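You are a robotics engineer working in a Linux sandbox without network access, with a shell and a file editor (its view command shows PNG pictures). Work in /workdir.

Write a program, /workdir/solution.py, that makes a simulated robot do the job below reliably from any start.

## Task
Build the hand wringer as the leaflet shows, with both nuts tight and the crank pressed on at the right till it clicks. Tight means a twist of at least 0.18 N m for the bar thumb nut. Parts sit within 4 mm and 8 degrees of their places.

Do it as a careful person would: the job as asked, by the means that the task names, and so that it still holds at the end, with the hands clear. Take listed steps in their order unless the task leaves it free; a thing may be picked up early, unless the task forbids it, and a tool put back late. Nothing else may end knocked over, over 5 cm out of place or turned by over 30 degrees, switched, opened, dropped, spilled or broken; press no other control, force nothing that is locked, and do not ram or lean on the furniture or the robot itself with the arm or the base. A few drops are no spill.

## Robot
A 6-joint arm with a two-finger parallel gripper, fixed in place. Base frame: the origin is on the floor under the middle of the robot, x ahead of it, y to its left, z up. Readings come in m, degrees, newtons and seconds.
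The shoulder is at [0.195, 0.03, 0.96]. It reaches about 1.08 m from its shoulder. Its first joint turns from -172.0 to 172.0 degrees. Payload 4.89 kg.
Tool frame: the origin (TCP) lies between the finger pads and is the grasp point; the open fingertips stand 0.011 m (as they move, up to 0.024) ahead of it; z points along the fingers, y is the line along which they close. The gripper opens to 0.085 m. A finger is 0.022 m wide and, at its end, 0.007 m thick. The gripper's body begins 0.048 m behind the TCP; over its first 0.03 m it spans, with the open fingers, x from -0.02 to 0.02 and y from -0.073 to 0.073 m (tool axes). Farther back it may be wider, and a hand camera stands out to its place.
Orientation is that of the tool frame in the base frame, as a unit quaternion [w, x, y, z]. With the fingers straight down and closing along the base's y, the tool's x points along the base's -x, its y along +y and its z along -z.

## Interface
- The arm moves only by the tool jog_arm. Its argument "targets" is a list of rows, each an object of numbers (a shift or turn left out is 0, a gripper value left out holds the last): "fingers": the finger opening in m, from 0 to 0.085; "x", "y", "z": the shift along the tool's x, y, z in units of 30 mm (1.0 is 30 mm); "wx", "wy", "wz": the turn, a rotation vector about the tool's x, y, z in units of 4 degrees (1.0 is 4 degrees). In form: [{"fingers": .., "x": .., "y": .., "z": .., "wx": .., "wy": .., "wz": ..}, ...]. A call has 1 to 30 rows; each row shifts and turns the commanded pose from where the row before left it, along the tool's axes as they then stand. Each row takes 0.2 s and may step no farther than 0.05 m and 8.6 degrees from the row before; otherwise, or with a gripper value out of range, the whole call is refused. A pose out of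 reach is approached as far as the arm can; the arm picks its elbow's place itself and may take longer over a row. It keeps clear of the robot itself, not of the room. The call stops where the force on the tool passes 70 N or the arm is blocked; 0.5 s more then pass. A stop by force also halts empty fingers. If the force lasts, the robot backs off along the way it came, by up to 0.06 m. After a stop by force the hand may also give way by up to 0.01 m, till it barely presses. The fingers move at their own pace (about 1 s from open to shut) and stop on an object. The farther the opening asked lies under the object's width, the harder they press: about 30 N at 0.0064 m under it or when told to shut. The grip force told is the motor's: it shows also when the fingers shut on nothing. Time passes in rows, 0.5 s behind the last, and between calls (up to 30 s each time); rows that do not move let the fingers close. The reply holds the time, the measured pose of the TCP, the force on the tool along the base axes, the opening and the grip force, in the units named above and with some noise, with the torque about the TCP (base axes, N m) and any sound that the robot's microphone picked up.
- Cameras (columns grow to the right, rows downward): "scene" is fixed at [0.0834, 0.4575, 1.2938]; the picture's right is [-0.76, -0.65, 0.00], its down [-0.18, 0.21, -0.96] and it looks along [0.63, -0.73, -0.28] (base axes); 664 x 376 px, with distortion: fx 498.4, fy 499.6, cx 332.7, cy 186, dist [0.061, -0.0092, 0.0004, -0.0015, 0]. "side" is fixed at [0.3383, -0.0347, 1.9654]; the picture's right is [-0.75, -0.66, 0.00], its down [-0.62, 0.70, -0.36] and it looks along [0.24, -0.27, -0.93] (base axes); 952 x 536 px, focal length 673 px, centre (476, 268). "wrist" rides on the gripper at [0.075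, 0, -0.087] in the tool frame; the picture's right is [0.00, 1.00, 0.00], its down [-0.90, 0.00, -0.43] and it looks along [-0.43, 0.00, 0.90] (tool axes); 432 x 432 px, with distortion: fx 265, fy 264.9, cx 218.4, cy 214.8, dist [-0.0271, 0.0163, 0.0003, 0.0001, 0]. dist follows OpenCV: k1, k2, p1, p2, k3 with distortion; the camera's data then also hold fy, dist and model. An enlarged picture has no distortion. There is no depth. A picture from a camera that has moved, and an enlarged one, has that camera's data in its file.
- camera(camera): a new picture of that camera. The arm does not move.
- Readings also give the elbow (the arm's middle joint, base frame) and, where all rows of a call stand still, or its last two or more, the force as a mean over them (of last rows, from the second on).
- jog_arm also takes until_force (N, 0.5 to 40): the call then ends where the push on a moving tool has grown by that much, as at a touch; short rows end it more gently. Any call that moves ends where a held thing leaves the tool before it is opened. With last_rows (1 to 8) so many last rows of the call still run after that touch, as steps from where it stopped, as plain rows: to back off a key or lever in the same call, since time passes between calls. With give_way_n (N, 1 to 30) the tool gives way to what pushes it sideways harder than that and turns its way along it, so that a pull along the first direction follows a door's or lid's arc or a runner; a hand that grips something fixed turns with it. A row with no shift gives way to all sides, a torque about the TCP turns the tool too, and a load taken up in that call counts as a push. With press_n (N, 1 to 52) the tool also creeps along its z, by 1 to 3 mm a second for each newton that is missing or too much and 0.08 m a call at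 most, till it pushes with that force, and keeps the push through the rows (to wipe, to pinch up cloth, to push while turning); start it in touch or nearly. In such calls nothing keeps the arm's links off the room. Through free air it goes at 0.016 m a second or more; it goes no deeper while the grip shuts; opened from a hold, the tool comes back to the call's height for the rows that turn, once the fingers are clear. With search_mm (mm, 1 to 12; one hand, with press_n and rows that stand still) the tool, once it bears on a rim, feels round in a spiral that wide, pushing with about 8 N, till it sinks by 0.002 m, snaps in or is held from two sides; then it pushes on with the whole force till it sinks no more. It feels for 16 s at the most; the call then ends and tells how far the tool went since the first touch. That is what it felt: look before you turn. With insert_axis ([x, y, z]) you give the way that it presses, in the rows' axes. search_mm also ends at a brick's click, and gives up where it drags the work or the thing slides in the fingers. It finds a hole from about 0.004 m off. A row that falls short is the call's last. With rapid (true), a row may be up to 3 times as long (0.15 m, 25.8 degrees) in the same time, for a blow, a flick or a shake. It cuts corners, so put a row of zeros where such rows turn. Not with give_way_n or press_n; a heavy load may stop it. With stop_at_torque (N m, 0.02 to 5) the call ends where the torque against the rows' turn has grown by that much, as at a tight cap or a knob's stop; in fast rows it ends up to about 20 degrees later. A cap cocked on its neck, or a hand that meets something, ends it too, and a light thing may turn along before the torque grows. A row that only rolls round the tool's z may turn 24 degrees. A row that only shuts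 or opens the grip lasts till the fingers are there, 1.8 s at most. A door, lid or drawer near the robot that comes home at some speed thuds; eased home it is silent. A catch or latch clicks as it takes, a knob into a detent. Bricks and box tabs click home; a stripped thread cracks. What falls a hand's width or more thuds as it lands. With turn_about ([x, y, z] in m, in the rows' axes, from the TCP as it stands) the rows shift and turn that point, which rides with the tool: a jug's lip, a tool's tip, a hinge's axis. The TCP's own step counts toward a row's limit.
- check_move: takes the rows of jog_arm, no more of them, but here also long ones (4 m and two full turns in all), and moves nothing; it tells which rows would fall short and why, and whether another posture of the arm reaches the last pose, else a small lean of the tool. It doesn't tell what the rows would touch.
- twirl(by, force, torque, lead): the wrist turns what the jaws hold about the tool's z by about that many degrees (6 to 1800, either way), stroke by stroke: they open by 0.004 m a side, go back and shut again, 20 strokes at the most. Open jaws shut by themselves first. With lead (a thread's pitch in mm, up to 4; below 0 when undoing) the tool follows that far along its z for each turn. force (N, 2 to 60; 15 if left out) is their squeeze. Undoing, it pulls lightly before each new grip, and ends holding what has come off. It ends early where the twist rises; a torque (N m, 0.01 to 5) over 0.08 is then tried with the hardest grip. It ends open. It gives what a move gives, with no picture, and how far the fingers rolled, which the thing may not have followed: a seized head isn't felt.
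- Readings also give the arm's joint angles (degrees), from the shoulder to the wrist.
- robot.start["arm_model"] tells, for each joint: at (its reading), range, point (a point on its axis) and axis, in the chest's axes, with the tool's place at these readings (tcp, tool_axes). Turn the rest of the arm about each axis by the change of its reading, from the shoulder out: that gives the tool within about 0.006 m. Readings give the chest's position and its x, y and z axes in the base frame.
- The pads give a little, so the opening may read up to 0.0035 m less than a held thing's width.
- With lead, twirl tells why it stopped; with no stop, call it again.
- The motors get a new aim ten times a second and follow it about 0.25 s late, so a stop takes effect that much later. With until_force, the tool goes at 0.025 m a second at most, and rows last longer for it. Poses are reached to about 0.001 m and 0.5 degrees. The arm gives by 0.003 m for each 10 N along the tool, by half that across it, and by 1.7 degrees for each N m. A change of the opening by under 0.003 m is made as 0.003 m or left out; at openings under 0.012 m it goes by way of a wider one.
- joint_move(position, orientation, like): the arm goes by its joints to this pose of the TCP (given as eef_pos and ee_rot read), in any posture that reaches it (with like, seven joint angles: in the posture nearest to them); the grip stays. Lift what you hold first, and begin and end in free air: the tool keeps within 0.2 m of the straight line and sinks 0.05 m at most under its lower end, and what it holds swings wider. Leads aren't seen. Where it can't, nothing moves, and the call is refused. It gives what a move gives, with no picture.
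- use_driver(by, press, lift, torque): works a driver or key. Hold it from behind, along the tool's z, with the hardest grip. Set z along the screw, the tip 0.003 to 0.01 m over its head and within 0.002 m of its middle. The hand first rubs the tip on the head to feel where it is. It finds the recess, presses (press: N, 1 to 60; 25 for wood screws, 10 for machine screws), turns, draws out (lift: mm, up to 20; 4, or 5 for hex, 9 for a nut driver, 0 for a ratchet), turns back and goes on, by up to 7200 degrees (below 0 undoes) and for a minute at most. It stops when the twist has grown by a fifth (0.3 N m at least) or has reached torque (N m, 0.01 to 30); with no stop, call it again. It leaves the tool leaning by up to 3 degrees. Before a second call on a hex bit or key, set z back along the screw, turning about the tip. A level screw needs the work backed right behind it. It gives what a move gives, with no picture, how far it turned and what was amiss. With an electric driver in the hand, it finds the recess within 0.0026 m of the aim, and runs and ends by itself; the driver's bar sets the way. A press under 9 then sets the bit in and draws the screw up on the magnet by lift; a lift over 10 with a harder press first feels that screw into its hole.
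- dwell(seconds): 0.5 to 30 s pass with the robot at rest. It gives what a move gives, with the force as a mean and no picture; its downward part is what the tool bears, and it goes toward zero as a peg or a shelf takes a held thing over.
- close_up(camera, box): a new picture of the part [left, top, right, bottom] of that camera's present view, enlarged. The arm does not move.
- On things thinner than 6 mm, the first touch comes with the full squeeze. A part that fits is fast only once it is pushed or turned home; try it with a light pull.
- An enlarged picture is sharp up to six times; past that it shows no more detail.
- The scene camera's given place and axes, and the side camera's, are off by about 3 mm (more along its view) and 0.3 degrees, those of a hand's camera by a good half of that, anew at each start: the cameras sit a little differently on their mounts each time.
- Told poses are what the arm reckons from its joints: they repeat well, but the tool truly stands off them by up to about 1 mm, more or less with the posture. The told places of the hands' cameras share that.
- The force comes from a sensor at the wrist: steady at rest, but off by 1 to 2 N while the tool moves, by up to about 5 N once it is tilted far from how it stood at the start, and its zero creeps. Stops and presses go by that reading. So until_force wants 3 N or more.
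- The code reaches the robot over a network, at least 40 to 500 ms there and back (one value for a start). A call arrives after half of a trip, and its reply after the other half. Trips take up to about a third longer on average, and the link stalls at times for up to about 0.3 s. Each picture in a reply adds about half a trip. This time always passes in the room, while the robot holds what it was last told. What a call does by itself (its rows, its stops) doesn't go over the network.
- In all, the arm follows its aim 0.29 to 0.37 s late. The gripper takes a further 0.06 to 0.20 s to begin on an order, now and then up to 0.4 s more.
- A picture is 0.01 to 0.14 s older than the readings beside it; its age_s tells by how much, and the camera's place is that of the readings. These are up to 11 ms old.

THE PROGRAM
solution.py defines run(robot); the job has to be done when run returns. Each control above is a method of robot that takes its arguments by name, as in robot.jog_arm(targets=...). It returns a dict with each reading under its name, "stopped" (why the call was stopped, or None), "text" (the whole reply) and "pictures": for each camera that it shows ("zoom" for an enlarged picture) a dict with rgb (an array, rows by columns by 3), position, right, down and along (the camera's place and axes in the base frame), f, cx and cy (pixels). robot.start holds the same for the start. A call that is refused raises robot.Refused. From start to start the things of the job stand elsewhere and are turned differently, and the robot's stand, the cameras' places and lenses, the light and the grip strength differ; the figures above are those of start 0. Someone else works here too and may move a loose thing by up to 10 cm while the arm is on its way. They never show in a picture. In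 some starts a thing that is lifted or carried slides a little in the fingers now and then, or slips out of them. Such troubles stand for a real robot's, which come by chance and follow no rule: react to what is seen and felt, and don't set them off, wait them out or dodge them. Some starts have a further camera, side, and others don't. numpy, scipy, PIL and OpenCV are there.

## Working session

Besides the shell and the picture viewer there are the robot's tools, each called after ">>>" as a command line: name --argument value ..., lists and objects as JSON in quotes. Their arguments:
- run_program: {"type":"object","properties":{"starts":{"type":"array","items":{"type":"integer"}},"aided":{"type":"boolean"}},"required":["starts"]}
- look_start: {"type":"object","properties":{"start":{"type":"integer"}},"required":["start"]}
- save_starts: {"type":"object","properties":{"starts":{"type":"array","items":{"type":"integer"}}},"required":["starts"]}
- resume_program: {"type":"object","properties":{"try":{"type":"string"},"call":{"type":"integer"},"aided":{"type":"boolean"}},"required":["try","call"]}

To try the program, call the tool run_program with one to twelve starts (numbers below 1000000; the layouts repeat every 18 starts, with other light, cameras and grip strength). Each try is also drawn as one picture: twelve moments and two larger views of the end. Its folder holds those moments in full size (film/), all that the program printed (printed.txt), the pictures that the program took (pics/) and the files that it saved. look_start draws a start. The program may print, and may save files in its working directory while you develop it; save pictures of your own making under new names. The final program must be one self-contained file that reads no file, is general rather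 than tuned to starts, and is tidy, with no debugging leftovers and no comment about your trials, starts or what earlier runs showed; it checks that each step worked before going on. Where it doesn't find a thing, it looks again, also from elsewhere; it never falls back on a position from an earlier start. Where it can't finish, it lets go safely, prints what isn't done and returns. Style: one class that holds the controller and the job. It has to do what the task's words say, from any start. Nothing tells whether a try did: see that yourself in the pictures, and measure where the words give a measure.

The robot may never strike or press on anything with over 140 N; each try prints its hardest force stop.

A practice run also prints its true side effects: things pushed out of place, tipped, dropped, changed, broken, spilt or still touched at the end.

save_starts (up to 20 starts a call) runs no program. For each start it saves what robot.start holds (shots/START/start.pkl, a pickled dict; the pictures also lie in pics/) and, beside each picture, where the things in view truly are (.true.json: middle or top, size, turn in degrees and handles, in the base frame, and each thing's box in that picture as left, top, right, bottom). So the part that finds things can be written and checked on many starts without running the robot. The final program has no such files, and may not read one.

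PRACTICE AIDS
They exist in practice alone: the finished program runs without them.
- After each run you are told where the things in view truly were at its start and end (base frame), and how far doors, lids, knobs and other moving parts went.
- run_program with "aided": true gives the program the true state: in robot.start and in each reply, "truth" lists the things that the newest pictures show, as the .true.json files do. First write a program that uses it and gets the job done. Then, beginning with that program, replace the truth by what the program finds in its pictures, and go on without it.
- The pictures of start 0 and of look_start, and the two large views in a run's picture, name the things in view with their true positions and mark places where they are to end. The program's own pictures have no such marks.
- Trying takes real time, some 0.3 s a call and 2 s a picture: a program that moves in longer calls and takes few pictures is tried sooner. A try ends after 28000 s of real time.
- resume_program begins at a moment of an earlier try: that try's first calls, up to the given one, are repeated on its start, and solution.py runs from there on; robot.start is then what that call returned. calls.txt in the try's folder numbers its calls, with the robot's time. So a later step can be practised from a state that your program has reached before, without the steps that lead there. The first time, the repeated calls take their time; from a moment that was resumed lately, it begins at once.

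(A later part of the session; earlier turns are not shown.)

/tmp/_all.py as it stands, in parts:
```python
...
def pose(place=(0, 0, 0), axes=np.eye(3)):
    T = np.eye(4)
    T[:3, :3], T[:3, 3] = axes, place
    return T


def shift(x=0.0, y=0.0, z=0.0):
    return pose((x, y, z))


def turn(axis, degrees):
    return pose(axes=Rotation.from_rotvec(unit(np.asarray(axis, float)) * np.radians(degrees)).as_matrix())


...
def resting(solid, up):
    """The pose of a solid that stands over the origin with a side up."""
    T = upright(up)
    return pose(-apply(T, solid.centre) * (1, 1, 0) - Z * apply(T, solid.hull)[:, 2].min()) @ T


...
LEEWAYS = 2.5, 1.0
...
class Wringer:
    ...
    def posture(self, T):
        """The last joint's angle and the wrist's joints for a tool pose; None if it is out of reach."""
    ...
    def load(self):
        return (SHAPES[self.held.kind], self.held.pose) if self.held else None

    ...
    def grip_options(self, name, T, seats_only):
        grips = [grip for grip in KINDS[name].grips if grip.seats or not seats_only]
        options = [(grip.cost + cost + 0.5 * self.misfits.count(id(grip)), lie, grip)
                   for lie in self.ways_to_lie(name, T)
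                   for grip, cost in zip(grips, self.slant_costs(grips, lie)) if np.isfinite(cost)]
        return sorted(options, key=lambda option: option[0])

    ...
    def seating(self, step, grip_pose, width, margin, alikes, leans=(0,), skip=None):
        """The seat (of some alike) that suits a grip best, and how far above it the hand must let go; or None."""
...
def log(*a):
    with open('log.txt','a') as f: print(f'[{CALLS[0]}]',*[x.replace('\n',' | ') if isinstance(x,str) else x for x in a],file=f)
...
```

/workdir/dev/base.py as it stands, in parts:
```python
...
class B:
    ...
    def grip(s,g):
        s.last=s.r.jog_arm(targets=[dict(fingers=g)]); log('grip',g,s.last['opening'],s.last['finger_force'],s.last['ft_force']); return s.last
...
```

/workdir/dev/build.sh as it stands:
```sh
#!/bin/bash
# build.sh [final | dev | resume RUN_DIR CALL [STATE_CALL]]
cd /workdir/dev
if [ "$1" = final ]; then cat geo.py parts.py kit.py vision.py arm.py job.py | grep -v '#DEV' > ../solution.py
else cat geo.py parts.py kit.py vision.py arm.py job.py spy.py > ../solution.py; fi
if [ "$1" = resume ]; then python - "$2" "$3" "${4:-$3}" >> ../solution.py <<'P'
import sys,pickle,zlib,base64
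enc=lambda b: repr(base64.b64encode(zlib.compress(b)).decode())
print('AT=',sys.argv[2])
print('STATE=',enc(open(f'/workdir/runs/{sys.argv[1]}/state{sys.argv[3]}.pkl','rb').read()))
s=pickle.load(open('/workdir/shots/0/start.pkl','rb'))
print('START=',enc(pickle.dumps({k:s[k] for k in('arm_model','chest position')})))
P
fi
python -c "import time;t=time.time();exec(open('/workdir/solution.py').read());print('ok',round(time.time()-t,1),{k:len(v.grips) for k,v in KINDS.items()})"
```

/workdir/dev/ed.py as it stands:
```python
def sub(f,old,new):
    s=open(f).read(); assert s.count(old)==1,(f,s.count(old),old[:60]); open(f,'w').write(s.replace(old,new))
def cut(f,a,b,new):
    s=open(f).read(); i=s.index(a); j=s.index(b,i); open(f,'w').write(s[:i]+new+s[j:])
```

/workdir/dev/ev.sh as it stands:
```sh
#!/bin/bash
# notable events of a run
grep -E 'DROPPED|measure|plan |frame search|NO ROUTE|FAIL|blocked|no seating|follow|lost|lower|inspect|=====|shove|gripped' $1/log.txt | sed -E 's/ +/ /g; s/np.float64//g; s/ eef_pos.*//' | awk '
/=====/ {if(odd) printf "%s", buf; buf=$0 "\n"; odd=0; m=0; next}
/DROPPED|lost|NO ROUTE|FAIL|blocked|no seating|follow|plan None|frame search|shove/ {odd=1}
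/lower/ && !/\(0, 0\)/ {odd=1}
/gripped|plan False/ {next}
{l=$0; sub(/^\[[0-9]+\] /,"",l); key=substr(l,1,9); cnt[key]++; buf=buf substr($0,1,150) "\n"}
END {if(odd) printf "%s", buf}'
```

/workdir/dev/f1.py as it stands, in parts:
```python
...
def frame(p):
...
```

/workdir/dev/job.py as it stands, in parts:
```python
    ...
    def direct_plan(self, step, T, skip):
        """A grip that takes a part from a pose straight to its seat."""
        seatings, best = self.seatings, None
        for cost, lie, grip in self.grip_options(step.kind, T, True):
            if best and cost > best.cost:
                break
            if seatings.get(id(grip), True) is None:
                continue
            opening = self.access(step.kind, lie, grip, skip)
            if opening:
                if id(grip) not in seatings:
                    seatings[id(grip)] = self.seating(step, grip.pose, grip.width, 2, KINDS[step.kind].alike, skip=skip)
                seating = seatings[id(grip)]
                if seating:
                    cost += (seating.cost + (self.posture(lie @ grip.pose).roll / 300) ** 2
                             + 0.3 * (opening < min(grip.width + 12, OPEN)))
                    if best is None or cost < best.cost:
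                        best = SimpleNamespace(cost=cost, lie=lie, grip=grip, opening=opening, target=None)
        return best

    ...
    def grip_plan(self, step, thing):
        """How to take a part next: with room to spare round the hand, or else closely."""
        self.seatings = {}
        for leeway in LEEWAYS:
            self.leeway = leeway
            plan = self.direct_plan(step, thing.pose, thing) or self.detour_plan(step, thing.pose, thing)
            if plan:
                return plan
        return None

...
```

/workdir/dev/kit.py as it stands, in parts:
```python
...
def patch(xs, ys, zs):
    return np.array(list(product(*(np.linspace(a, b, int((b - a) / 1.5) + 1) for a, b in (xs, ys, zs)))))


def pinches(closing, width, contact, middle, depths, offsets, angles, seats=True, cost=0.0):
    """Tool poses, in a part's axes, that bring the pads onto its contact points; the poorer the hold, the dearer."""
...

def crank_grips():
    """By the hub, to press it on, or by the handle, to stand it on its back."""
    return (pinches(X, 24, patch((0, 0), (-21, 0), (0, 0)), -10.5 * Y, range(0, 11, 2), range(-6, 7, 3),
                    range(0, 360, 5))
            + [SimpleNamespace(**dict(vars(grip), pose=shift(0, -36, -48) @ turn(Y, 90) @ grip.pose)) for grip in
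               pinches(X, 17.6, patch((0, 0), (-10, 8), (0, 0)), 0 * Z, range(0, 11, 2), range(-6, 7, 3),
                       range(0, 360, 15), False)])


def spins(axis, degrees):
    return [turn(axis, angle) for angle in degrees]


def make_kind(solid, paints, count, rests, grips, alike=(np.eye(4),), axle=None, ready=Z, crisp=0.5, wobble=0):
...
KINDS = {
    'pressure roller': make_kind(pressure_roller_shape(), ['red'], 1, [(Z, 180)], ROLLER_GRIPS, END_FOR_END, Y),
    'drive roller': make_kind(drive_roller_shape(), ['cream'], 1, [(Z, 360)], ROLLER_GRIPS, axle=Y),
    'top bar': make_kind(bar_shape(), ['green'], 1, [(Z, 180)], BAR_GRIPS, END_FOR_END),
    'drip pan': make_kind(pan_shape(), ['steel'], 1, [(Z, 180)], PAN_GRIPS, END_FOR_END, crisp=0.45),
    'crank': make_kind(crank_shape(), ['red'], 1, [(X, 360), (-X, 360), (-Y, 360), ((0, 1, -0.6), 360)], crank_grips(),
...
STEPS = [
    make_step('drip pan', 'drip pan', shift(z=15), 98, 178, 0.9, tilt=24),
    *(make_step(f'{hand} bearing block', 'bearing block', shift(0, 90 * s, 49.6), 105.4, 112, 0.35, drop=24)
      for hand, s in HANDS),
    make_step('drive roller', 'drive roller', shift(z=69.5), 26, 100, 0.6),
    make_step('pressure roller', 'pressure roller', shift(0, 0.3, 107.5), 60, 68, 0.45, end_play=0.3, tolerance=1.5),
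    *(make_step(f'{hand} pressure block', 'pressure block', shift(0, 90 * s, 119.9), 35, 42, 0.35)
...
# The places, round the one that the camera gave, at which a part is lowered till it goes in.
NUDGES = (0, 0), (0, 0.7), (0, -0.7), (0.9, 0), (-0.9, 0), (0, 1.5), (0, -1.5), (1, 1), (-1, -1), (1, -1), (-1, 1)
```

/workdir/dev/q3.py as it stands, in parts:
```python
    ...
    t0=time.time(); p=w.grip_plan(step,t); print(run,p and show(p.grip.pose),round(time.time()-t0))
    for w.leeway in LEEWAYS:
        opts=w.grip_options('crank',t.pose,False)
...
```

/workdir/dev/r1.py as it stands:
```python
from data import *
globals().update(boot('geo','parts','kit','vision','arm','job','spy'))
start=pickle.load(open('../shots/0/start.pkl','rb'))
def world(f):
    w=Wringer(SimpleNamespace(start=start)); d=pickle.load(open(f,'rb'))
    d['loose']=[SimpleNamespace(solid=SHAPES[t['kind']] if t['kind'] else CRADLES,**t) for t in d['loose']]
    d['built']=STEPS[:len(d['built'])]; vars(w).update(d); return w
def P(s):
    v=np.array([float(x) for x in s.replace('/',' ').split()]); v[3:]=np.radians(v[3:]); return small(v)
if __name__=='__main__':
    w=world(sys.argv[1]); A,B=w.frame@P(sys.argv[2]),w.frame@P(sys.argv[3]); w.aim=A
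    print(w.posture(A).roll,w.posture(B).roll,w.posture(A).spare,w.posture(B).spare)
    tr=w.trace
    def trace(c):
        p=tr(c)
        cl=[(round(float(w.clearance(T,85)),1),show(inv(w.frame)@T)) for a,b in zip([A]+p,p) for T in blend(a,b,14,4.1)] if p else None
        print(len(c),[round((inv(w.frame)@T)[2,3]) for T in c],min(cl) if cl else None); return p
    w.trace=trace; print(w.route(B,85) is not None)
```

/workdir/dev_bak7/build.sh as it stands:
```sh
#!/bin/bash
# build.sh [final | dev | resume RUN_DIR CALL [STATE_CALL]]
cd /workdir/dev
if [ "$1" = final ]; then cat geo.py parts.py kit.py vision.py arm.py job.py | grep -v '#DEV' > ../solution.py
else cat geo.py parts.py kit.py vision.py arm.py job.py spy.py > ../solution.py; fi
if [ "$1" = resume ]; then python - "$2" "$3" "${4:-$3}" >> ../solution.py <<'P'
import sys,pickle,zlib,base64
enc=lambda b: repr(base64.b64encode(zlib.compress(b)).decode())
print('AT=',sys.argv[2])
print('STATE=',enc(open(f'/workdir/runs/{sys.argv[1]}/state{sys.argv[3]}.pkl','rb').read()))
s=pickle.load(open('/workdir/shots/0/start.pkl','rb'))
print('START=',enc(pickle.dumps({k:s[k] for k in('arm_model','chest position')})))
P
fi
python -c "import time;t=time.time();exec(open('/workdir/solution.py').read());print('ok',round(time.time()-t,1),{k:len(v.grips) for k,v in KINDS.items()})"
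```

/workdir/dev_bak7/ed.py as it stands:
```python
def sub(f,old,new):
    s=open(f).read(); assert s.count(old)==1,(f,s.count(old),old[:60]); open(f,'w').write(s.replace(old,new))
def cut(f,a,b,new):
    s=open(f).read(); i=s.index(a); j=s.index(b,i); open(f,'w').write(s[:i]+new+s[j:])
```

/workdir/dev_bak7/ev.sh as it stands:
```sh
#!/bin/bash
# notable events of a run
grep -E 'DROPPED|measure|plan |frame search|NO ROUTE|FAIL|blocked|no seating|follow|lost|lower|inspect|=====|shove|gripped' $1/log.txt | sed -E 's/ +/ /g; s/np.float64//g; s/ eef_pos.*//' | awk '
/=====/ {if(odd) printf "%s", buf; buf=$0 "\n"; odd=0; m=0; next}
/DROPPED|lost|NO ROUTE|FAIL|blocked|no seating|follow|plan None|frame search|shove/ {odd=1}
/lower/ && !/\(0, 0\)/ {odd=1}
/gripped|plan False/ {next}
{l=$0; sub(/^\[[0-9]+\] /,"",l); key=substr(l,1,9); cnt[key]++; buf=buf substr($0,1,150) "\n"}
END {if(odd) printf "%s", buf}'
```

```bash
cd /workdir/dev; export OMP_NUM_THREADS=1; cat > /tmp/e.py <<'E'
from ed import *
cut('kit.py','def crank_grips():','def spins(','''def crank_grips():
    """By the hub, to press it on, also leaning towards the robot for a far frame; or by the handle, to stand it up."""
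    def hub(angles, cost=0.0):
        return pinches(X, 24, patch((0, 0), (-21, 0), (0, 0)), -10.5 * Y, depths, offsets, angles, cost=cost)

    depths, offsets = range(0, 11, 2), range(-6, 7, 3)
    handle = pinches(X, 17.6, patch((0, 0), (-10, 8), (0, 0)), 0 * Z, depths, offsets, range(0, 360, 15), False)
    groups = [(np.eye(4), hub(range(0, 360, 5))), (shift(0, -36, -48) @ turn(Y, 90), handle),
              *((turn(Y, -lean), hub(range(25, 65, 5), 0.03 * lean)) for lean in (12, 24, 36))]
    return [SimpleNamespace(**dict(vars(grip), pose=T @ grip.pose)) for T, grips in groups for grip in grips]


''')
E
PYTHONPATH=. python /tmp/e.py; ./build.sh; cat > q5.py <<'E'
from r1 import *
import json,time
lay={}
for n in range(18):
    for c in ('side','scene','wrist'):
        try: d=json.load(open(f'../shots/{n}/pics/000_{c}.true.json'))
        except FileNotFoundError: continue
        for t in (d if isinstance(d,list) else d.get('things',[])):
            if t['name']=='wringer frame': lay[n]=tuple(round(1000*v/50)*50 for v in t['centre'][:2])
print(lay)
w=world('../runs/042_start1044/state434.pkl')
for x,y in product((450,500,600,650,700),(-200,-300,-400)):
    w.site=w.frame=shift(x,y,892); w.loose=[]; out=[]
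    for i,step in enumerate(STEPS):
        w.built=STEPS[:i]; K=KINDS[step.kind]
        T=w.site@shift(-130,-200,20 if 'roller' in step.kind else 0)@resting(K.solid,K.ready)
        best=None; seen=set(); n=0
        for c,lie,g in w.grip_options(step.kind,T,True):
            if id(g) in seen: continue
            seen.add(id(g))
            if best and c>best[0]: break
            s=w.seating(step,g.pose,g.width,2,K.alike)
            if s and (best is None or c+s.cost<best[0]):
                way=w.frame[:3,:3]@step.way
                best=(c+s.cost,min(w.posture(pose(way*o)@s.seat@g.pose).spare for o in (0,step.stand_off+20)),(s.seat@g.pose)[:3,2])
        out.append('NONE' if not best else f'{best[1]:.0f}'+(f' z{best[2].round(2)}' if step.kind=='crank' else ''))
    print(x,y,[n for n in lay if lay[n]==(x,y)],*out,flush=True)
E
timeout 560 python q5.py
```

```text
ok 1.4 {'pressure roller': 260, 'drive roller': 260, 'top bar': 756, 'drip pan': 616, 'crank': 6934, 'pressure block': 3772, 'bearing block': 3764, 'thumb nut': 3960}
{2: (550, -250), 3: (600, -250), 5: (550, -250), 6: (550, -200), 7: (600, -250), 8: (500, -250), 9: (550, -300), 11: (650, -250), 12: (600, -350), 13: (550, -300), 14: (500, -300), 15: (650, -250), 17: (550, -300)}
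450 -200 [] 295 525 447 290 318 336 281 294 324 247 96 z[ 0.    0.98 -0.17]
450 -300 [] 255 489 382 243 281 311 233 258 301 200 28 z[ 0.    0.94 -0.34]
450 -400 [] 204 435 307 185 231 273 174 210 263 144 26 z[ 0.    0.64 -0.77]
500 -200 [] 264 515 433 261 287 304 251 264 295 216 69 z[ 0.    0.98 -0.17]
500 -300 [14] 226 475 368 215 251 280 204 229 272 172 26 z[ 0.    0.87 -0.5 ]
500 -400 [] 176 420 294 159 202 243 147 182 236 117 19 z[ 0.    0.57 -0.82]
600 -200 [] 197 454 382 195 217 233 184 197 229 150 28 z[ 0.    0.94 -0.34]
600 -300 [] 161 421 321 152 183 211 141 164 208 108 29 z[ 0.    0.64 -0.77]
600 -400 [] 115 371 252 99 139 177 87 121 174 57 25 z[ 0.33  0.57 -0.75]
650 -200 [] 160 416 349 159 179 195 148 160 193 113 30 z[ 0.    0.82 -0.57]
650 -300 [] 126 385 292 117 147 174 106 129 172 73 29 z[ 0.16  0.64 -0.75]
650 -400 [] 81 338 225 67 104 140 55 87 139 24 27 z[ 0.48  0.57 -0.66]
700 -200 [] 122 375 312 121 140 155 110 122 155 76 37 z[ 0.13  0.77 -0.63]
700 -300 [] 89 346 258 81 109 135 70 92 135 37 30 z[ 0.31  0.64 -0.7 ]
700 -400 [] 46 303 195 32 68 103 78 51 103 NONE 26 z[ 0.51  0.5  -0.7 ]
```

```bash
cd /workdir/dev; cat > /tmp/e.py <<'E'
from ed import *
sub('job.py','''                    seatings[id(grip)] = self.seating(step, grip.pose, grip.width, 2, KINDS[step.kind].alike, skip=skip)
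''','''                    seatings[id(grip)] = self.seating(step, grip.pose, grip.width, self.leeway - 0.5,
                                                      KINDS[step.kind].alike, skip=skip)
''')
sub('job.py','''        self.seatings = {}
        for leeway in LEEWAYS:
            self.leeway = leeway
''','''        for leeway in LEEWAYS:
            self.leeway, self.seatings = leeway, {}
''')
E
PYTHONPATH=. python /tmp/e.py; cd ..; grep -m1 "] frame \[" runs/029_start55/log.txt; for d in 1042 1038 1012 1029; do echo "#### $d"; dev/ev.sh runs/042_start$d | cut -c1-135; done
```

```text
[14] frame [ 649.6 -300.2  892.4] 0.84 5 (0.1 2.1 0.3 / 0.0 -0.1 -0.0)
#### 1042
[15] ===== drip pan 22.9
[33] measure drip pan 3 0.76 0.7 (-198.5 -79.4 -1.2 / 0.2 -0.2 173.9) -1.5
[44] !! jog_arm
[44] no seating after line-up False
[44] lost
[62] measure drip pan 3 0.54 0.72 (-86.8 -29.0 10.3 / -20.4 -0.7 173.5) -0.4
[88] lower drip pan (0, 0) drop 0 short 0.8 [ 0.4 -0.2 -1.7] (0.1 0.2 1.0 / -0.4 0.6 -179.9)
[96] inspect drip pan 3 0.67 839 (-0.3 -0.6 0.0 / -0.0 0.2 -0.1) 0.7
[192] ===== drive roller 324.8
[198] measure drive roller 3 0.69 0.83 (-71.7 320.1 23.1 / -18.1 18.1 88.7) 4.2
[220] lower drive roller (0, 0) drop 0 short 24.9 [ 0. 0.3 -2.2] (0.3 0.6 24.9 / -0.2 0.1 0.3)
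[225] lower drive roller (0, 0.7) drop 0 short 3.9 [-0.3 0.5 -1.6] (1.1 0.2 3.9 / -0.6 0.4 0.1)
[229] lower drive roller (0, -0.7) drop 0 short 3.7 [-0.3 0.8 -1.2] (0.3 -0.5 3.7 / -0.5 0.1 0.3)
[237] inspect drive roller 3 0.9 387 (-0.1 -0.2 0.0 / -0.2 0.1 -0.0) 0.6
[276] ===== left pressure block 451.9
[282] measure pressure block 3 0.76 0.9 (30.3 144.0 0.6 / -0.1 -0.2 51.4) 0.6
[296] lower left pressure block (0, 0) drop 0 short 33.0 [ 1.6 -0.4 -1. ] (-0.2 0.1 33.0 / 0.0 -0.1 179.9)
[299] lower left pressure block (0, 0.7) drop 0 short 33.0 [ 0.9 -0.6 -0.6] (-0.2 0.2 33.0 / -0.1 -0.1 179.9)
[302] lower left pressure block (0, -0.7) drop 0 short 33.0 [ 1.8 -1.1 -0.3] (-0.4 -0.3 33.0 / -0.1 -0.1 179.9)
[305] lower left pressure block (0.9, 0) drop 0 short 32.1 [ 1.1 -0.6 -0.4] (0.2 -0.0 32.1 / -0.3 0.8 179.9)
[308] lower left pressure block (-0.9, 0) drop 0 short 33.1 [ 1.5 -0.7 -0.4] (-0.1 -0.7 33.2 / -1.1 -0.3 179.9)
[311] lower left pressure block (0, 1.5) drop 0 short 35.3 [ 0. -0.3 -0.2] (-1.4 1.7 35.3 / 0.2 0.2 -179.5)
[315] lower left pressure block (0, -1.5) drop 0 short 35.4 [ 1. -0.9 0. ] (-0.7 -1.7 35.4 / -0.1 -0.1 179.9)
[319] lower left pressure block (1, 1) drop 0 short 35.3 [ 1.3 -0.6 0.3] (0.7 0.9 35.3 / -0.1 -0.1 179.9)
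[323] lower left pressure block (-1, -1) drop 0 short 35.5 [ 0.8 -1.1 -0.7] (-1.3 -1.7 35.5 / -0.4 0.6 180.0)
[327] lower left pressure block (1, -1) drop 0 short 35.4 [ 0.4 -0.6 -0.1] (0.2 -0.5 35.4 / -0.1 -0.3 179.9)
[331] lower left pressure block (-1, 1) drop 0 short 35.3 [ 1.2 -0.8 -0.2] (-1.5 1.2 35.3 / -0.1 -0.1 179.9)
[343] lower left pressure block (0, 0) drop 0 short -0.1 [ 0.8 -1.3 0.4] (0.9 -0.2 -0.1 / 0.1 -0.1 179.9)
[351] inspect left pressure block 3 0.92 471 (-0.2 -0.4 0.1 / -0.0 -0.2 -0.1) 0.5
#### 1038
[65] ===== left bearing block 129.8
[71] measure bearing block 3 0.85 0.96 (-190.5 141.6 0.3 / -0.2 -0.2 94.5) 0.3
[89] lower left bearing block (0, 0) drop 0 short 105.7 [-1.3 1. 0.7] (1.2 -0.7 105.8 / -0.7 0.0 179.9)
[95] lower left bearing block (0, 0.7) drop 0 short 0.6 [-0.9 0.6 0.8] (0.8 0.8 0.7 / 0.7 0.1 -179.6)
[103] inspect left bearing block 3 0.94 510 (-0.5 0.6 0.5 / 0.0 -0.3 0.1) 0.6
[337] ===== top bar 691.9
[343] measure top bar 3 0.92 0.87 (-100.0 -413.9 0.9 / -0.3 0.1 167.4) 0.7
[354] !! jog_arm
[354] no seating after line-up False
[354] lost
[372] measure top bar 3 0.93 0.88 (-137.9 -360.6 1.0 / -0.4 0.1 173.2) 0.8
[393] lower top bar (0, 0) drop 0 short 1.2 [-0.3 0.6 -0.9] (0.3 -0.2 1.2 / 0.2 -0.1 179.9)
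[401] inspect top bar 3 0.75 887 (0.1 -0.4 1.0 / -0.0 -0.3 -0.1) 1.2
#### 1012
[162] ===== drive roller 292.3
[168] measure drive roller 3 0.71 0.78 (-72.9 319.9 23.1 / -3.2 3.0 90.0) 4.0
[192] lower drive roller (0, 0) drop 0 short 4.4 [-0.1 0.3 0.1] (0.5 -0.1 4.4 / -0.5 0.3 0.0)
[196] lower drive roller (0, 0.7) drop 0 short 4.9 [-0.2 0.2 -0.1] (0.6 0.6 4.9 / -0.3 0.3 0.2)
[200] lower drive roller (0, -0.7) drop 0 short 4.4 [ 1.1 -0.1 -1.3] (0.7 0.9 4.4 / -0.0 0.0 -0.1)
[204] lower drive roller (0.9, 0) drop 0 short 4.4 [ 0. -0.1 -0.7] (0.8 1.0 4.4 / 0.1 0.2 -0.3)
[208] lower drive roller (-0.9, 0) drop 0 short 4.0 [ 2.7 -1.2 -1.4] (0.0 1.3 4.0 / -0.2 0.1 0.2)
[212] lower drive roller (0, 1.5) drop 0 short 3.7 [ 1.5 -2.7 -2.1] (0.6 1.3 3.7 / -0.4 0.4 0.0)
[220] inspect drive roller 3 0.78 394 (-0.4 0.5 -0.1 / 0.4 0.0 -0.1) 1.2
[252] ===== left pressure block 427.2
[258] measure pressure block 3 0.68 0.91 (-20.2 159.8 0.5 / 0.0 -0.2 -4.9) 0.5
[272] lower left pressure block (0, 0) drop 0 short 35.2 [-0.8 0.3 0.4] (-0.1 0.6 35.2 / -0.3 0.2 -0.1)
[276] lower left pressure block (0, 0.7) drop 0 short 34.9 [0. 0.8 0.5] (-0.1 0.6 34.9 / -0.3 0.2 -0.1)
[279] lower left pressure block (0, -0.7) drop 0 short 31.3 [0.1 0.7 0.5] (-0.2 -0.6 31.3 / 0.4 0.4 0.3)
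[282] lower left pressure block (0.9, 0) drop 0 short 35.1 [-0.8 1. -0.4] (-0.9 -1.0 35.1 / -0.2 0.3 -0.1)
[288] lower left pressure block (-0.9, 0) drop 0 short -0.6 [-0.2 0.6 1.1] (0.2 -0.1 -0.6 / -0.1 0.0 0.0)
[296] inspect left pressure block 3 0.86 473 (-0.7 -0.1 0.2 / -0.1 -0.5 0.1) 1.0
#### 1029
[133] ===== drive roller 288.6
[139] measure drive roller 3 0.63 0.68 (-71.7 320.6 23.5 / -17.9 17.7 88.7) 4.4
[158] lower drive roller (0, 0) drop 0 short 23.8 [ 0.2 0.2 -1.6] (-0.1 1.0 23.8 / 0.6 0.4 0.3)
[163] lower drive roller (0, 0.7) drop 0 short 2.6 [-0.1 0.5 -1.8] (-0.2 0.3 2.5 / -0.8 -0.0 -0.3)
[171] inspect drive roller 3 0.89 394 (-0.2 0.2 0.1 / 0.1 -0.1 -0.4) 1.0
[242] ===== right pressure block 516.8
[248] measure pressure block 3 0.62 0.94 (-19.9 160.5 0.8 / -0.2 -0.1 175.0) 0.7
[257] measure pressure block 3 -0.43 0.09 (5.6 134.1 53.0 / -175.5 -37.3 0.7) 19.0
[275] measure pressure block 3 0.63 0.94 (-92.9 158.7 0.8 / 0.0 -0.1 0.1) 0.8
[293] lower right pressure block (0, 0) drop 0 short 6.3 [0.3 0.1 1.6] (0.4 0.2 6.3 / 0.0 0.3 0.0)
[297] lower right pressure block (0, 0.7) drop 0 short 6.2 [ 1.1 -0.2 1.4] (-0.5 0.8 6.2 / 0.0 0.0 -0.1)
[300] lower right pressure block (0, -0.7) drop 0 short 6.4 [0.9 0.4 1. ] (-0.6 0.8 6.4 / 0.0 0.0 0.0)
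[304] lower right pressure block (0.9, 0) drop 0 short 6.1 [0.4 0.2 1.4] (-0.6 0.1 6.1 / 0.2 0.4 -0.1)
[308] lower right pressure block (-0.9, 0) drop 0 short 6.3 [0.8 0.1 1.9] (-0.5 0.8 6.3 / 0.0 -0.1 -0.1)
[312] lower right pressure block (0, 1.5) drop 0 short 6.2 [ 0.6 -0.4 1.4] (-0.5 0.9 6.2 / 0.1 -0.1 -0.2)
[316] lower right pressure block (0, -1.5) drop 0 short 6.3 [1.1 0.9 1.8] (-0.4 0.4 6.3 / -0.1 0.4 0.1)
[320] lower right pressure block (1, 1) drop 0 short 6.2 [-0.2 0.3 1.4] (-0.3 0.6 6.2 / 0.1 0.3 0.1)
[324] lower right pressure block (-1, -1) drop 0 short 6.4 [1.6 1. 1.1] (-0.8 0.4 6.4 / 0.2 0.1 -0.3)
[328] lower right pressure block (1, -1) drop 0 short -0.1 [0.4 0.5 0.9] (-0.5 -0.1 -0.1 / 0.0 0.1 0.0)
[336] inspect right pressure block 3 0.88 496 (-0.7 -0.3 -0.1 / 0.0 -0.3 0.4) 0.9
```

```bash
cd /workdir; python - <<'E'
import glob,re,collections
for f in sorted(glob.glob('runs/032_*/log.txt')+glob.glob('runs/036_*/log.txt')+glob.glob('runs/042_*/log.txt')):
    d=collections.defaultdict(list); ins=''
    for l in open(f):
        m=re.search(r'lower (.*?) \((.*?)\) drop \d+ short (\S+) .*\((\S+) (\S+) \S+ /',l)
        if m: d[m[1]].append(f'{float(m[3]):.0f}' + (f'@{m[5]}' if 'pressure block' in m[1] and float(m[3])<9 else ''))
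        if 'inspect pressure roller' in l: ins=re.search(r'\((\S+ \S+)',l)[1]
    print(f.split('/')[1][4:],'roller',ins,{''.join(w[0] for w in k.split()):' '.join(v) for k,v in d.items() if len(v)>1 or 'pressure block' in k})
E
grep -A7 "^def pressure_roller_shape\|^def pressure_block_shape\|^def roller" dev/parts.py | grep -v '^$'
```

```text
start126 roller -0.6 -0.4 {'lpb': '0@0.9', 'rpb': '0@0.4'}
start128 roller -0.6 -0.7 {'lbb': '105 105 0', 'lpb': '-0@-0.3', 'rpb': '-0@-0.4'}
start129 roller -0.6 0.1 {'lpb': '-0@0.1', 'rpb': '0@-0.1'}
start140 roller -0.3 -0.2 {'lbb': '106 106 2', 'lpb': '-1@0.2', 'rpb': '0@0.1', 'tb': '4 4 4 4 4 4 4 4 4 4 4 1'}
start141 roller -0.7 -0.8 {'lpb': '0@0.1', 'rpb': '36 35 35 0@-0.2'}
start142 roller -0.6 -0.1 {'dp': '6 6 7 1', 'dr': '4 5 4 6 4', 'lpb': '-0@-0.1', 'rpb': '-1@0.5'}
start208 roller -0.5 -0.7 {'lpb': '-0@-0.5', 'rpb': '-0@-0.1'}
start209 roller -0.6 -0.5 {'dp': '6 1', 'lpb': '0@0.8', 'rpb': '-0@0.2'}
start301 roller -0.2 -0.8 {'lpb': '-0@0.4', 'rpb': '-0@-0.2'}
start302 roller -0.5 -0.2 {'lpb': '-0@-0.1', 'rpb': '-0@-0.2'}
start304 roller -0.4 -0.6 {'lpb': '-0@-0.1', 'rpb': '-0@0.1'}
start307 roller -0.2 -0.1 {'dp': '5 2', 'lpb': '0@0.3', 'rpb': '1@-0.2'}
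start1012 roller -0.8 -0.8 {'dr': '4 5 4 4 4 4', 'lpb': '35 35 31 35 -1@-0.1', 'rpb': '-0@0.4'}
start1019 roller -0.7 -0.5 {'lpb': '-1@0.1', 'rpb': '-0@0.3'}
start1029 roller -0.3 -0.9 {'dr': '24 3', 'lpb': '0@0.6', 'rpb': '6@0.2 6@0.8 6@0.8 6@0.1 6@0.8 6@0.9 6@0.4 6@0.6 6@0.4 -0@-0.1'}
start1033 roller -0.5 -0.4 {'lpb': '0@-0.0', 'rpb': '0@0.6'}
start1038 roller -0.4 -0.3 {'lbb': '106 1', 'lpb': '0@-0.0', 'rpb': '0@-0.0'}
start1042 roller -0.1 -0.7 {'dr': '25 4 4', 'lpb': '33 33 33 32 33 35 35 35 36 35 35 -0@-0.2', 'rpb': '-0@0.1'}
start1043 roller -0.4 -0.3 {'lbb': '102 106 1', 'dr': '24 2', 'lpb': '35 -0@-0.1', 'rpb': '-0@-0.6'}
start1044 roller -0.3 -0.5 {'dp': '5 6 1', 'rbb': '106 103 106 106 1', 'lpb': '-0@0.2', 'rpb': '-0@-0.0'}
def pressure_block_shape():
    return shape([box((-12.5, 12.5), (-7.6, 7.6), (0, 21.9), 'black'),
                  lathe([(7.5, 21.9), (8.55, 28), (7.55, 33.9)], 'yellow', sides=20)]
                 + [box((-17.4, 17.4), (7.6 * s, 11.6 * s), (0, 21.9), 'black', 0.7) for s in SIDES])
def drive_roller_shape():
    return shape([lathe([(19, -77), (19, 77)], 'cream', ALONG_Y, 40),
--
def pressure_roller_shape():
    return shape([lathe([(19, -77), (19, 77)], 'red', ALONG_Y, 40)]
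                 + [lathe([(6, 77 * s), (6, 83 * s)], 'steel', ALONG_Y, 12) for s in SIDES]
                 + [lathe([(12.4, 82.8 * s), (12.4, 98.8 * s)], 'brass', ALONG_Y, 28, 0.6) for s in SIDES])
def bar_shape():
    return shape([box((-31, 31), (-102, 102), (0, 10), 'green'), box((-8, 8), (-60, 60), (7, 25.6), 'green', 1.8)]
```

```bash
cd /workdir/dev; cat > /tmp/e.py <<'E'
from ed import *
sub('kit.py','''NUDGES = (0, 0), (0, 0.7), (0, -0.7), (0.9, 0), (-0.9, 0), (0, 1.5), (0, -1.5), (1, 1), (-1, -1), (1, -1), (-1, 1)''',
'''NUDGES = [(0, 0), (0, 0.7), (0, -0.7), (0.9, 0), (-0.9, 0), (0, 1.5), (0, -1.5), (1, 1), (-1, -1), (1, -1), (-1, 1),
          (0, 2.5), (0, -2.5)]''')
sub('kit.py','''shift(0, 0.3, 107.5)''','''shift(0, 0.4, 107.5)''')
E
PYTHONPATH=. python /tmp/e.py; ./build.sh; export OMP_NUM_THREADS=1; sed -i 's/^    for w.leeway in LEEWAYS:/    break\n    for w.leeway in LEEWAYS:/' q3.py; timeout 300 python q3.py | tail -1; cd ..; rm -rf dev_bak7; cp -r dev dev_bak7
```

```text
ok 1.5 {'pressure roller': 260, 'drive roller': 260, 'top bar': 756, 'drip pan': 616, 'crank': 6934, 'pressure block': 3772, 'bearing block': 3764, 'thumb nut': 3960}
042_start1044 (17.1 -44.6 -48.0 / 41.8 -100.8 -100.8) 8
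```

>>> run_program --starts '[1044,324,325,328,334,336]'

```text
start 1044: the program ran to its end; ended at 1257 s after 470 calls; force stops 0; side effects: none; picture: runs/043_start1044/film.png
truly, at the start (base frame, m): drip pan middle [0.544, -0.352, 0.901], turned 0.0 degrees; bearing block middle [0.502, -0.136, 0.905], turned -166.0 degrees; pressure block middle [0.676, -0.154, 0.909], turned 15.0 degrees; bearing block middle [0.603, -0.229, 0.905], turned 38.0 degrees; pressure block middle [0.761, -0.155, 0.909], turned 31.0 degrees; drive roller middle [0.64, 0.02, 0.915], turned -90.0 degrees; pressure roller middle [0.64, -0.06, 0.915], turned -90.0 degrees; top bar middle [0.692, -0.687, 0.905], turned -25.0 degrees; bar thumb nut middle [0.555, -0.602, 0.899], turned -109.0 degrees; bar thumb nut middle [0.729, -0.567, 0.899], turned 109.0 degrees; wringer crank middle [0.496, -0.512, 0.902], turned -12.0 degrees; wringer frame middle [0.7, -0.3, 0.98], turned -90.0 degrees; hand wringer work board middle [0.64, -0.33, 0.896], turned -90.0 degrees
truly, at the end (base frame, m): drip pan middle [0.7, -0.299, 0.916], turned -90.0 degrees; bearing block middle [0.701, -0.39, 0.955], turned -90.0 degrees; pressure block middle [0.7, -0.21, 1.028], turned 90.0 degrees; bearing block middle [0.701, -0.21, 0.955], turned -90.0 degrees; pressure block middle [0.7, -0.39, 1.029], turned 90.0 degrees; drive roller middle [0.701, -0.312, 0.962], turned -180.0 degrees; pressure roller middle [0.7, -0.3, 0.999], turned -180.0 degrees; top bar middle [0.701, -0.301, 1.06], turned -90.0 degrees; bar thumb nut middle [0.677, -0.21, 1.065], turned -84.0 degrees; bar thumb nut middle [0.723, -0.39, 1.065], turned 106.0 degrees; wringer crank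 middle [0.701, -0.435, 0.939], turned -173.0 degrees; wringer frame middle [0.7, -0.3, 0.98], turned -90.0 degrees; hand wringer work board middle [0.64, -0.33, 0.896], turned -90.0 degrees
truly, parts that move: counter zero key slides from 0 (shut) to 3 (open) mm: -0 at the start, -0 to -0 on the way, -0 at the end; token counter switch turns from 0 (shut) to 40 (open) degrees: -0 at the start, -0 to -0 on the way, -0 at the end; ticket printer switch turns from 0 (shut) to 40 (open) degrees: 40 at the start, 40 to 40 on the way, 40 at the end; token counter weighing pan slides from -2 (shut) to 24 (open) mm: 0 at the start, 0 to 0 on the way, 0 at the end
built 11

start 324: the program ran to its end; ended at 1086 s after 456 calls; force stops 0; side effects: none; picture: runs/043_start324/film.png
truly, at the start (base frame, m): drip pan middle [0.544, -0.352, 0.901], turned 0.0 degrees; bearing block middle [0.502, -0.136, 0.905], turned -166.0 degrees; pressure block middle [0.676, -0.154, 0.909], turned 15.0 degrees; bearing block middle [0.603, -0.229, 0.905], turned 38.0 degrees; pressure block middle [0.761, -0.155, 0.909], turned 31.0 degrees; drive roller middle [0.64, 0.02, 0.915], turned -90.0 degrees; pressure roller middle [0.64, -0.06, 0.915], turned -90.0 degrees; top bar middle [0.692, -0.687, 0.905], turned -25.0 degrees; bar thumb nut middle [0.555, -0.602, 0.899], turned -109.0 degrees; bar thumb nut middle [0.729, -0.567, 0.899], turned 109.0 degrees; wringer crank middle [0.496, -0.512, 0.902], turned -12.0 degrees
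truly, at the end (base frame, m): drip pan middle [0.701, -0.3, 0.916], turned -90.0 degrees; bearing block middle [0.7, -0.389, 0.955], turned -90.0 degrees; pressure block middle [0.7, -0.209, 1.028], turned 90.0 degrees; bearing block middle [0.701, -0.209, 0.955], turned 90.0 degrees; pressure block middle [0.7, -0.389, 1.029], turned 90.0 degrees; drive roller middle [0.701, -0.31, 0.962], turned 180.0 degrees; pressure roller middle [0.7, -0.298, 0.999], turned 180.0 degrees; top bar middle [0.701, -0.3, 1.06], turned -90.0 degrees; bar thumb nut middle [0.677, -0.21, 1.065], turned -125.0 degrees; bar thumb nut middle [0.723, -0.39, 1.065], turned 104.0 degrees; wringer crank middle [0.7, -0.433, 0.94], turned -29.0 degrees; wringer frame middle [0.7, -0.3, 0.98], turned -90.0 degrees; hand wringer work board middle [0.64, -0.33, 0.896], turned -90.0 degrees
truly, parts that move: counter zero key slides from 0 (shut) to 3 (open) mm: -0 at the start, -0 to -0 on the way, -0 at the end; clothes peg jaw turns from 0 (shut) to 16 (open) degrees: -0 at the start, -0 to -0 on the way, -0 at the end; token counter switch turns from 0 (shut) to 40 (open) degrees: -0 at the start, -0 to -0 on the way, -0 at the end; ticket printer switch turns from 0 (shut) to 40 (open) degrees: 40 at the start, 40 to 40 on the way, 40 at the end
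built 11

start 325: the program ran to its end; ended at 1435 s after 659 calls; force stops 0; side effects: none; picture: runs/043_start325/film.png
truly, at the start (base frame, m): drip pan middle [0.485, -0.282, 0.901], turned 71.0 degrees; bearing block middle [0.423, -0.145, 0.901], turned 85.0 degrees; pressure block middle [0.63, -0.14, 0.909], turned -95.0 degrees; bearing block middle [0.559, -0.124, 0.905], turned 16.0 degrees; pressure block middle [0.702, -0.46, 0.909], turned -84.0 degrees; drive roller middle [0.59, 0.02, 0.915], turned -90.0 degrees; pressure roller middle [0.59, -0.06, 0.915], turned -90.0 degrees; top bar middle [0.782, -0.623, 0.893], turned -93.0 degrees; bar thumb nut middle [0.579, -0.601, 0.899], turned 28.0 degrees; bar thumb nut middle [0.661, -0.665, 0.899], turned 42.0 degrees; wringer crank middle [0.484, -0.52, 0.903], turned -12.0 degrees
truly, at the end (base frame, m): drip pan middle [0.65, -0.3, 0.916], turned 90.0 degrees; bearing block middle [0.651, -0.39, 0.955], turned -90.0 degrees; pressure block middle [0.65, -0.21, 1.029], turned -90.0 degrees; bearing block middle [0.651, -0.21, 0.955], turned 90.0 degrees; pressure block middle [0.65, -0.39, 1.029], turned -90.0 degrees; drive roller middle [0.651, -0.312, 0.962], turned -180.0 degrees; pressure roller middle [0.65, -0.301, 0.999], turned -180.0 degrees; top bar middle [0.65, -0.3, 1.06], turned -90.0 degrees; bar thumb nut middle [0.627, -0.21, 1.065], turned 7.0 degrees; bar thumb nut middle [0.673, -0.39, 1.065], turned -18.0 degrees; wringer crank middle [0.651, -0.435, 0.939], turned -177.0 degrees; wringer frame middle [0.65, -0.3, 0.98], turned -90.0 degrees; hand wringer work board middle [0.59, -0.33, 0.896], turned -90.0 degrees
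truly, parts that move: counter zero key slides from 0 (shut) to 3 (open) mm: -0 at the start, -0 to -0 on the way, -0 at the end; token counter switch turns from 0 (shut) to 40 (open) degrees: -0 at the start, -0 to -0 on the way, -0 at the end; token counter weighing pan slides from -2 (shut) to 24 (open) mm: 0 at the start, 0 to 0 on the way, 0 at the end; ticket printer switch turns from 0 (shut) to 40 (open) degrees: 40 at the start, 40 to 40 on the way, 40 at the end; print key slides from 0 (shut) to 3 (open) mm: -0 at the start, -0 to -0 on the way, -0 at the end
built 11

start 328: the program ran to its end; ended at 1597 s after 820 calls; force stops 0; side effects: none; picture: runs/043_start328/film.png
truly, at the start (base frame, m): drip pan middle [0.393, -0.45, 0.901], turned -135.0 degrees; bearing block middle [0.384, -0.319, 0.905], turned -142.0 degrees; pressure block middle [0.53, -0.24, 0.909], turned -95.0 degrees; bearing block middle [0.45, -0.24, 0.905], turned 6.0 degrees; pressure block middle [0.6, -0.24, 0.909], turned -5.0 degrees; drive roller middle [0.49, -0.08, 0.915], turned -90.0 degrees; pressure roller middle [0.49, -0.16, 0.915], turned -90.0 degrees; top bar middle [0.49, -0.775, 0.905], turned 0.0 degrees; bar thumb nut middle [0.51, -0.716, 0.899], turned -105.0 degrees; bar thumb nut middle [0.676, -0.663, 0.887], turned -14.0 degrees; wringer crank middle [0.361, -0.624, 0.903], turned 47.0 degrees; hand wringer work board middle [0.49, -0.43, 0.896], turned -90.0 degrees; wringer frame middle [0.55, -0.4, 0.98], turned -90.0 degrees
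truly, at the end (base frame, m): drip pan middle [0.55, -0.4, 0.916], turned 90.0 degrees; bearing block middle [0.55, -0.31, 0.955], turned -90.0 degrees; pressure block middle [0.55, -0.491, 1.029], turned -90.0 degrees; bearing block middle [0.549, -0.49, 0.955], turned 90.0 degrees; pressure block middle [0.55, -0.31, 1.028], turned 90.0 degrees; drive roller middle [0.55, -0.412, 0.962], turned 180.0 degrees; pressure roller middle [0.549, -0.402, 0.999], turned 180.0 degrees; top bar middle [0.551, -0.4, 1.06], turned -90.0 degrees; bar thumb nut middle [0.527, -0.31, 1.065], turned -112.0 degrees; bar thumb nut middle [0.573, -0.49, 1.065], turned 47.0 degrees; wringer crank middle [0.55, -0.535, 0.939], turned -174.0 degrees; wringer frame middle [0.55, -0.4, 0.98], turned -90.0 degrees; hand wringer work board middle [0.49, -0.43, 0.896], turned -90.0 degrees
truly, parts that move: clothes peg jaw turns from 0 (shut) to 16 (open) degrees: -0 at the start, -0 to -0 on the way, -0 at the end; counter zero key slides from 0 (shut) to 3 (open) mm: -0 at the start, -0 to -0 on the way, -0 at the end; token counter switch turns from 0 (shut) to 40 (open) degrees: -0 at the start, -0 to -0 on the way, -0 at the end; token counter weighing pan slides from -2 (shut) to 24 (open) mm: 0 at the start, 0 to 0 on the way, 0 at the end
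The drip pan has slipped out of the fingers.
The thumb nut has slipped out of the fingers.
built 11

start 334: the program ran to its end; ended at 1353 s after 541 calls; force stops 0; side effects: none; picture: runs/043_start334/film.png
truly, at the start (base frame, m): drip pan middle [0.409, -0.38, 0.901], turned 87.0 degrees; bearing block middle [0.392, -0.215, 0.905], turned -61.0 degrees; pressure block middle [0.58, -0.19, 0.909], turned -95.0 degrees; bearing block middle [0.522, -0.182, 0.905], turned 126.0 degrees; pressure block middle [0.65, -0.19, 0.909], turned -5.0 degrees; drive roller middle [0.54, -0.03, 0.915], turned -90.0 degrees; pressure roller middle [0.54, -0.11, 0.915], turned -90.0 degrees; top bar middle [0.464, -0.774, 0.905], turned -96.0 degrees; bar thumb nut middle [0.568, -0.613, 0.899], turned -13.0 degrees; bar thumb nut middle [0.662, -0.755, 0.899], turned -124.0 degrees; wringer crank middle [0.48, -0.555, 0.903], turned 46.0 degrees; wringer frame middle [0.6, -0.35, 0.98], turned -90.0 degrees; hand wringer work board middle [0.54, -0.38, 0.896], turned -90.0 degrees; hand wringer leaflet middle [0.8, -0.17, 1.013], turned -90.0 degrees
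truly, at the end (base frame, m): drip pan middle [0.6, -0.35, 0.916], turned 90.0 degrees; bearing block middle [0.601, -0.259, 0.955], turned -90.0 degrees; pressure block middle [0.6, -0.26, 1.028], turned -90.0 degrees; bearing block middle [0.6, -0.439, 0.955], turned 90.0 degrees; pressure block middle [0.6, -0.44, 1.028], turned 90.0 degrees; drive roller middle [0.601, -0.362, 0.962], turned 180.0 degrees; pressure roller middle [0.6, -0.349, 0.999], turned 180.0 degrees; top bar middle [0.601, -0.35, 1.06], turned -90.0 degrees; bar thumb nut middle [0.577, -0.26, 1.065], turned -1.0 degrees; bar thumb nut middle [0.623, -0.44, 1.065], turned 174.0 degrees; wringer crank middle [0.6, -0.485, 0.939], turned 179.0 degrees; wringer frame middle [0.6, -0.35, 0.98], turned -90.0 degrees; hand wringer work board middle [0.54, -0.38, 0.896], turned -90.0 degrees
truly, parts that move: clothes peg jaw turns from 0 (shut) to 16 (open) degrees: -0 at the start, -0 to -0 on the way, -0 at the end; counter zero key slides from 0 (shut) to 3 (open) mm: -0 at the start, -0 to -0 on the way, -0 at the end; token counter switch turns from 0 (shut) to 40 (open) degrees: -0 at the start, -0 to -0 on the way, -0 at the end; token counter weighing pan slides from -2 (shut) to 24 (open) mm: 0 at the start, 0 to 0 on the way, 0 at the end; ticket printer switch turns from 0 (shut) to 40 (open) degrees: 40 at the start, 40 to 40 on the way, 40 at the end; print key slides from 0 (shut) to 3 (open) mm: -0 at the start, -0 to -0 on the way, -0 at the end
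The drip pan has slipped out of the fingers.
The crank has slipped out of the fingers.
The crank has slipped out of the fingers.
built 11

start 336: the program ran to its end; ended at 1382 s after 577 calls; force stops 0; side effects: none; picture: runs/043_start336/film.png
truly, at the start (base frame, m): drip pan middle [0.445, -0.35, 0.901], turned -87.0 degrees; bearing block middle [0.41, -0.208, 0.905], turned 4.0 degrees; pressure block middle [0.58, -0.19, 0.909], turned -95.0 degrees; bearing block middle [0.485, -0.18, 0.905], turned 131.0 degrees; pressure block middle [0.719, -0.485, 0.892], turned -74.0 degrees; drive roller middle [0.54, -0.03, 0.915], turned -90.0 degrees; pressure roller middle [0.54, -0.11, 0.915], turned -90.0 degrees; top bar middle [0.499, -0.764, 0.905], turned -103.0 degrees; bar thumb nut middle [0.53, -0.629, 0.899], turned -173.0 degrees; bar thumb nut middle [0.739, -0.638, 0.887], turned 178.0 degrees; wringer crank middle [0.479, -0.541, 0.903], turned 103.0 degrees; hand wringer work board middle [0.54, -0.38, 0.896], turned -90.0 degrees; wringer frame middle [0.6, -0.35, 0.98], turned -90.0 degrees
truly, at the end (base frame, m): drip pan middle [0.601, -0.351, 0.916], turned -90.0 degrees; bearing block middle [0.6, -0.26, 0.955], turned 90.0 degrees; pressure block middle [0.6, -0.44, 1.028], turned -90.0 degrees; bearing block middle [0.601, -0.44, 0.955], turned 90.0 degrees; pressure block middle [0.6, -0.26, 1.029], turned -90.0 degrees; drive roller middle [0.601, -0.362, 0.962], turned -180.0 degrees; pressure roller middle [0.6, -0.351, 0.999], turned -180.0 degrees; top bar middle [0.6, -0.35, 1.06], turned -90.0 degrees; bar thumb nut middle [0.577, -0.26, 1.065], turned -150.0 degrees; bar thumb nut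 middle [0.623, -0.44, 1.065], turned -82.0 degrees; wringer crank middle [0.601, -0.485, 0.939], turned 179.0 degrees; wringer frame middle [0.6, -0.35, 0.98], turned -90.0 degrees; hand wringer work board middle [0.54, -0.38, 0.896], turned -90.0 degrees
truly, parts that move: counter zero key slides from 0 (shut) to 3 (open) mm: -0 at the start, -0 to -0 on the way, -0 at the end; token counter switch turns from 0 (shut) to 40 (open) degrees: -0 at the start, -0 to -0 on the way, -0 at the end; ticket printer switch turns from 0 (shut) to 40 (open) degrees: 40 at the start, 40 to 40 on the way, 40 at the end; token counter weighing pan slides from -2 (shut) to 24 (open) mm: 0 at the start, 0 to 0 on the way, 0 at the end
built 11
```

```bash
cd /workdir; cat > dev/st.py <<'E'
import glob,re,collections,sys
for f in sorted(sum((glob.glob(f'/workdir/runs/{a}*/log.txt') for a in sys.argv[1:]),[])):
    d=collections.defaultdict(list); ins=''; x=[]
    for l in open(f):
        m=re.search(r'lower (.*?) \((.*?)\) drop \d+ short (\S+) .*\((\S+) (\S+) \S+ /',l)
        if m: d[m[1]].append(('|' if m[2]=='0, 0' else '')+f'{float(m[3]):.0f}' + (f'@{m[5]}' if 'pressure block' in m[1] and float(m[3])<9 else ''))
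        if 'inspect pressure roller' in l: ins=re.search(r'\((\S+ \S+)',l)[1]
        m=re.search(r'(nut touch|nut search|nut play|crank touch|crank search|centre) (\S+)',l)
        if m: x.append(''.join(w[0] for w in m[1].split())+m[2])
    print(f.split('/')[3][4:],'roller',ins,{''.join(w[0] for w in k.split()):' '.join(v) for k,v in d.items() if len(v)>1 or 'pressure block' in k},*x)
E
python dev/st.py 043; grep -E "pressure roller|centre|frame \[" runs/043_start328/log.txt | cut -c1-140;  grep -E "pressure roller|centre|frame \[" runs/043_start325/log.txt | cut -c1-140
```

```text
start1044 roller -0.4 -0.5 {'dp': '|5 6 5 6 2', 'lpb': '|0@-0.3', 'rpb': '|-0@0.1'} c0.73 c-0.47 nt6.9 np0.9 nt13.1 ns7.4 np0.5 ct16.5 cs-0.8
start324 roller -0.2 0.4 {'lbb': '|106 1', 'lpb': '|-0@0.4', 'rpb': '|0@0.3'} nt6.9 np0.7 nt7.8 np0.7 ct-0.2
start325 roller -0.5 -0.6 {'lbb': '|102 103 106 106 101 106 106 106 106 106 106 106 106 |103 103 106 100 106 106 106 106 106 106 106 106 106 |-1', 'rbb': '|106 107 1', 'dr': '|25 4', 'lpb': '|-0@-0.2', 'rpb': '|1@-0.3'} c-0.56 c0.38 nt7.9 np0.9 nt8.6 np0.4 ct17.4 cs0.0
start328 roller -0.7 -0.8 {'lpb': '|0@0.5', 'rpb': '|6@0.1 6@0.7 6@-0.2 6@-0.3 6@0.4 6@0.3 6@0.4 6@-0.1 6@0.0 6@-0.4 6@-0.6 6@0.4 6@0.5 |6@-0.2 6@0.5 6@0.4 6@-0.2 6@-0.5 6@0.7 6@-0.1 6@-0.1 6@-0.2 6@-0.2 6@-0.3 6@0.5 6@0.9 |6@-0.4 7@0.5 6@0.4 6@0.4 6@0.1 6@0.5 6@0.3 6@0.1 6@0.1 6@-0.6 6@0.5 6@0.7 6@0.3 |6@-0.2 6@0.2 6@-0.6 6@-0.6 6@-0.6 -0@-0.3'} c0.35 c0.45 nt7.7 np0.7 nt7.7 np0.7 ct0.1
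start334 roller -0.3 0.2 {'lpb': '|-1@-0.2', 'rpb': '|0@-0.2'} c-0.46 nt7.5 np0.7 nt8.4 np0.8 ct1.3
start336 roller -0.6 -1.1 {'lpb': '|0@0.3', 'rpb': '|-0@0.2', 'tb': '|22 1'} c0.57 nt7.0 np1.1 nt7.5 np0.8 ct-0.3
[15] frame [ 550.4 -401.   893. ] 0.85 5 (1.7 1.3 1.1 / 0.0 -0.1 -0.0)
[27]   survey pressure roller 1.67 (-58.9 241.2 19.0 / 0.1 -0.1 90.1)
[56]   survey pressure roller 1.7 (-58.9 241.2 19.0 / 0.1 -0.1 90.1)
[202] ===== pressure roller 343.0
[208] measure pressure roller 3 0.81 0.88 (-60.1 240.4 22.9 / -9.4 9.1 89.7) 3.6
[232] lower pressure roller (0, 0) drop 0 short 0.6 [ 0.  -0.3 -2.1] (-0.3 0.3 0.6 / 0.4 0.2 0.1)
[232] centre 0.35
[234] centre 0.45
[244] inspect pressure roller 3 0.88 511 (-0.7 -0.8 -0.0 / -0.0 0.1 0.1) 0.9
[423] follow frame [0.83, 0.8] (0.1 0.2 -0.1 / -0.0 -0.1 -0.0)
[15] frame [ 649.6 -299.9  891.7] 0.84 5 (1.6 1.8 -2.6 / -0.1 0.0 0.1)
[27]   survey pressure roller 1.66 (-58.5 241.3 19.0 / -0.1 -0.1 90.0)
[205] follow frame [0.83, 0.81] (0.0 -0.1 -0.2 / -0.0 -0.0 0.0)
[317] ===== pressure roller 526.8
[323] measure pressure roller 3 0.81 0.9 (-59.9 240.2 23.2 / -7.1 7.1 89.8) 3.8
[344] lower pressure roller (0, 0) drop 0 short 0.9 [-0.8 -0.7 -1.2] (0.5 -0.6 0.9 / 0.3 -0.1 -0.0)
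[344] centre -0.56
[346] centre 0.38
[356] inspect pressure roller 3 0.9 470 (-0.5 -0.6 -0.1 / -0.2 -0.1 -0.1) 0.7
```

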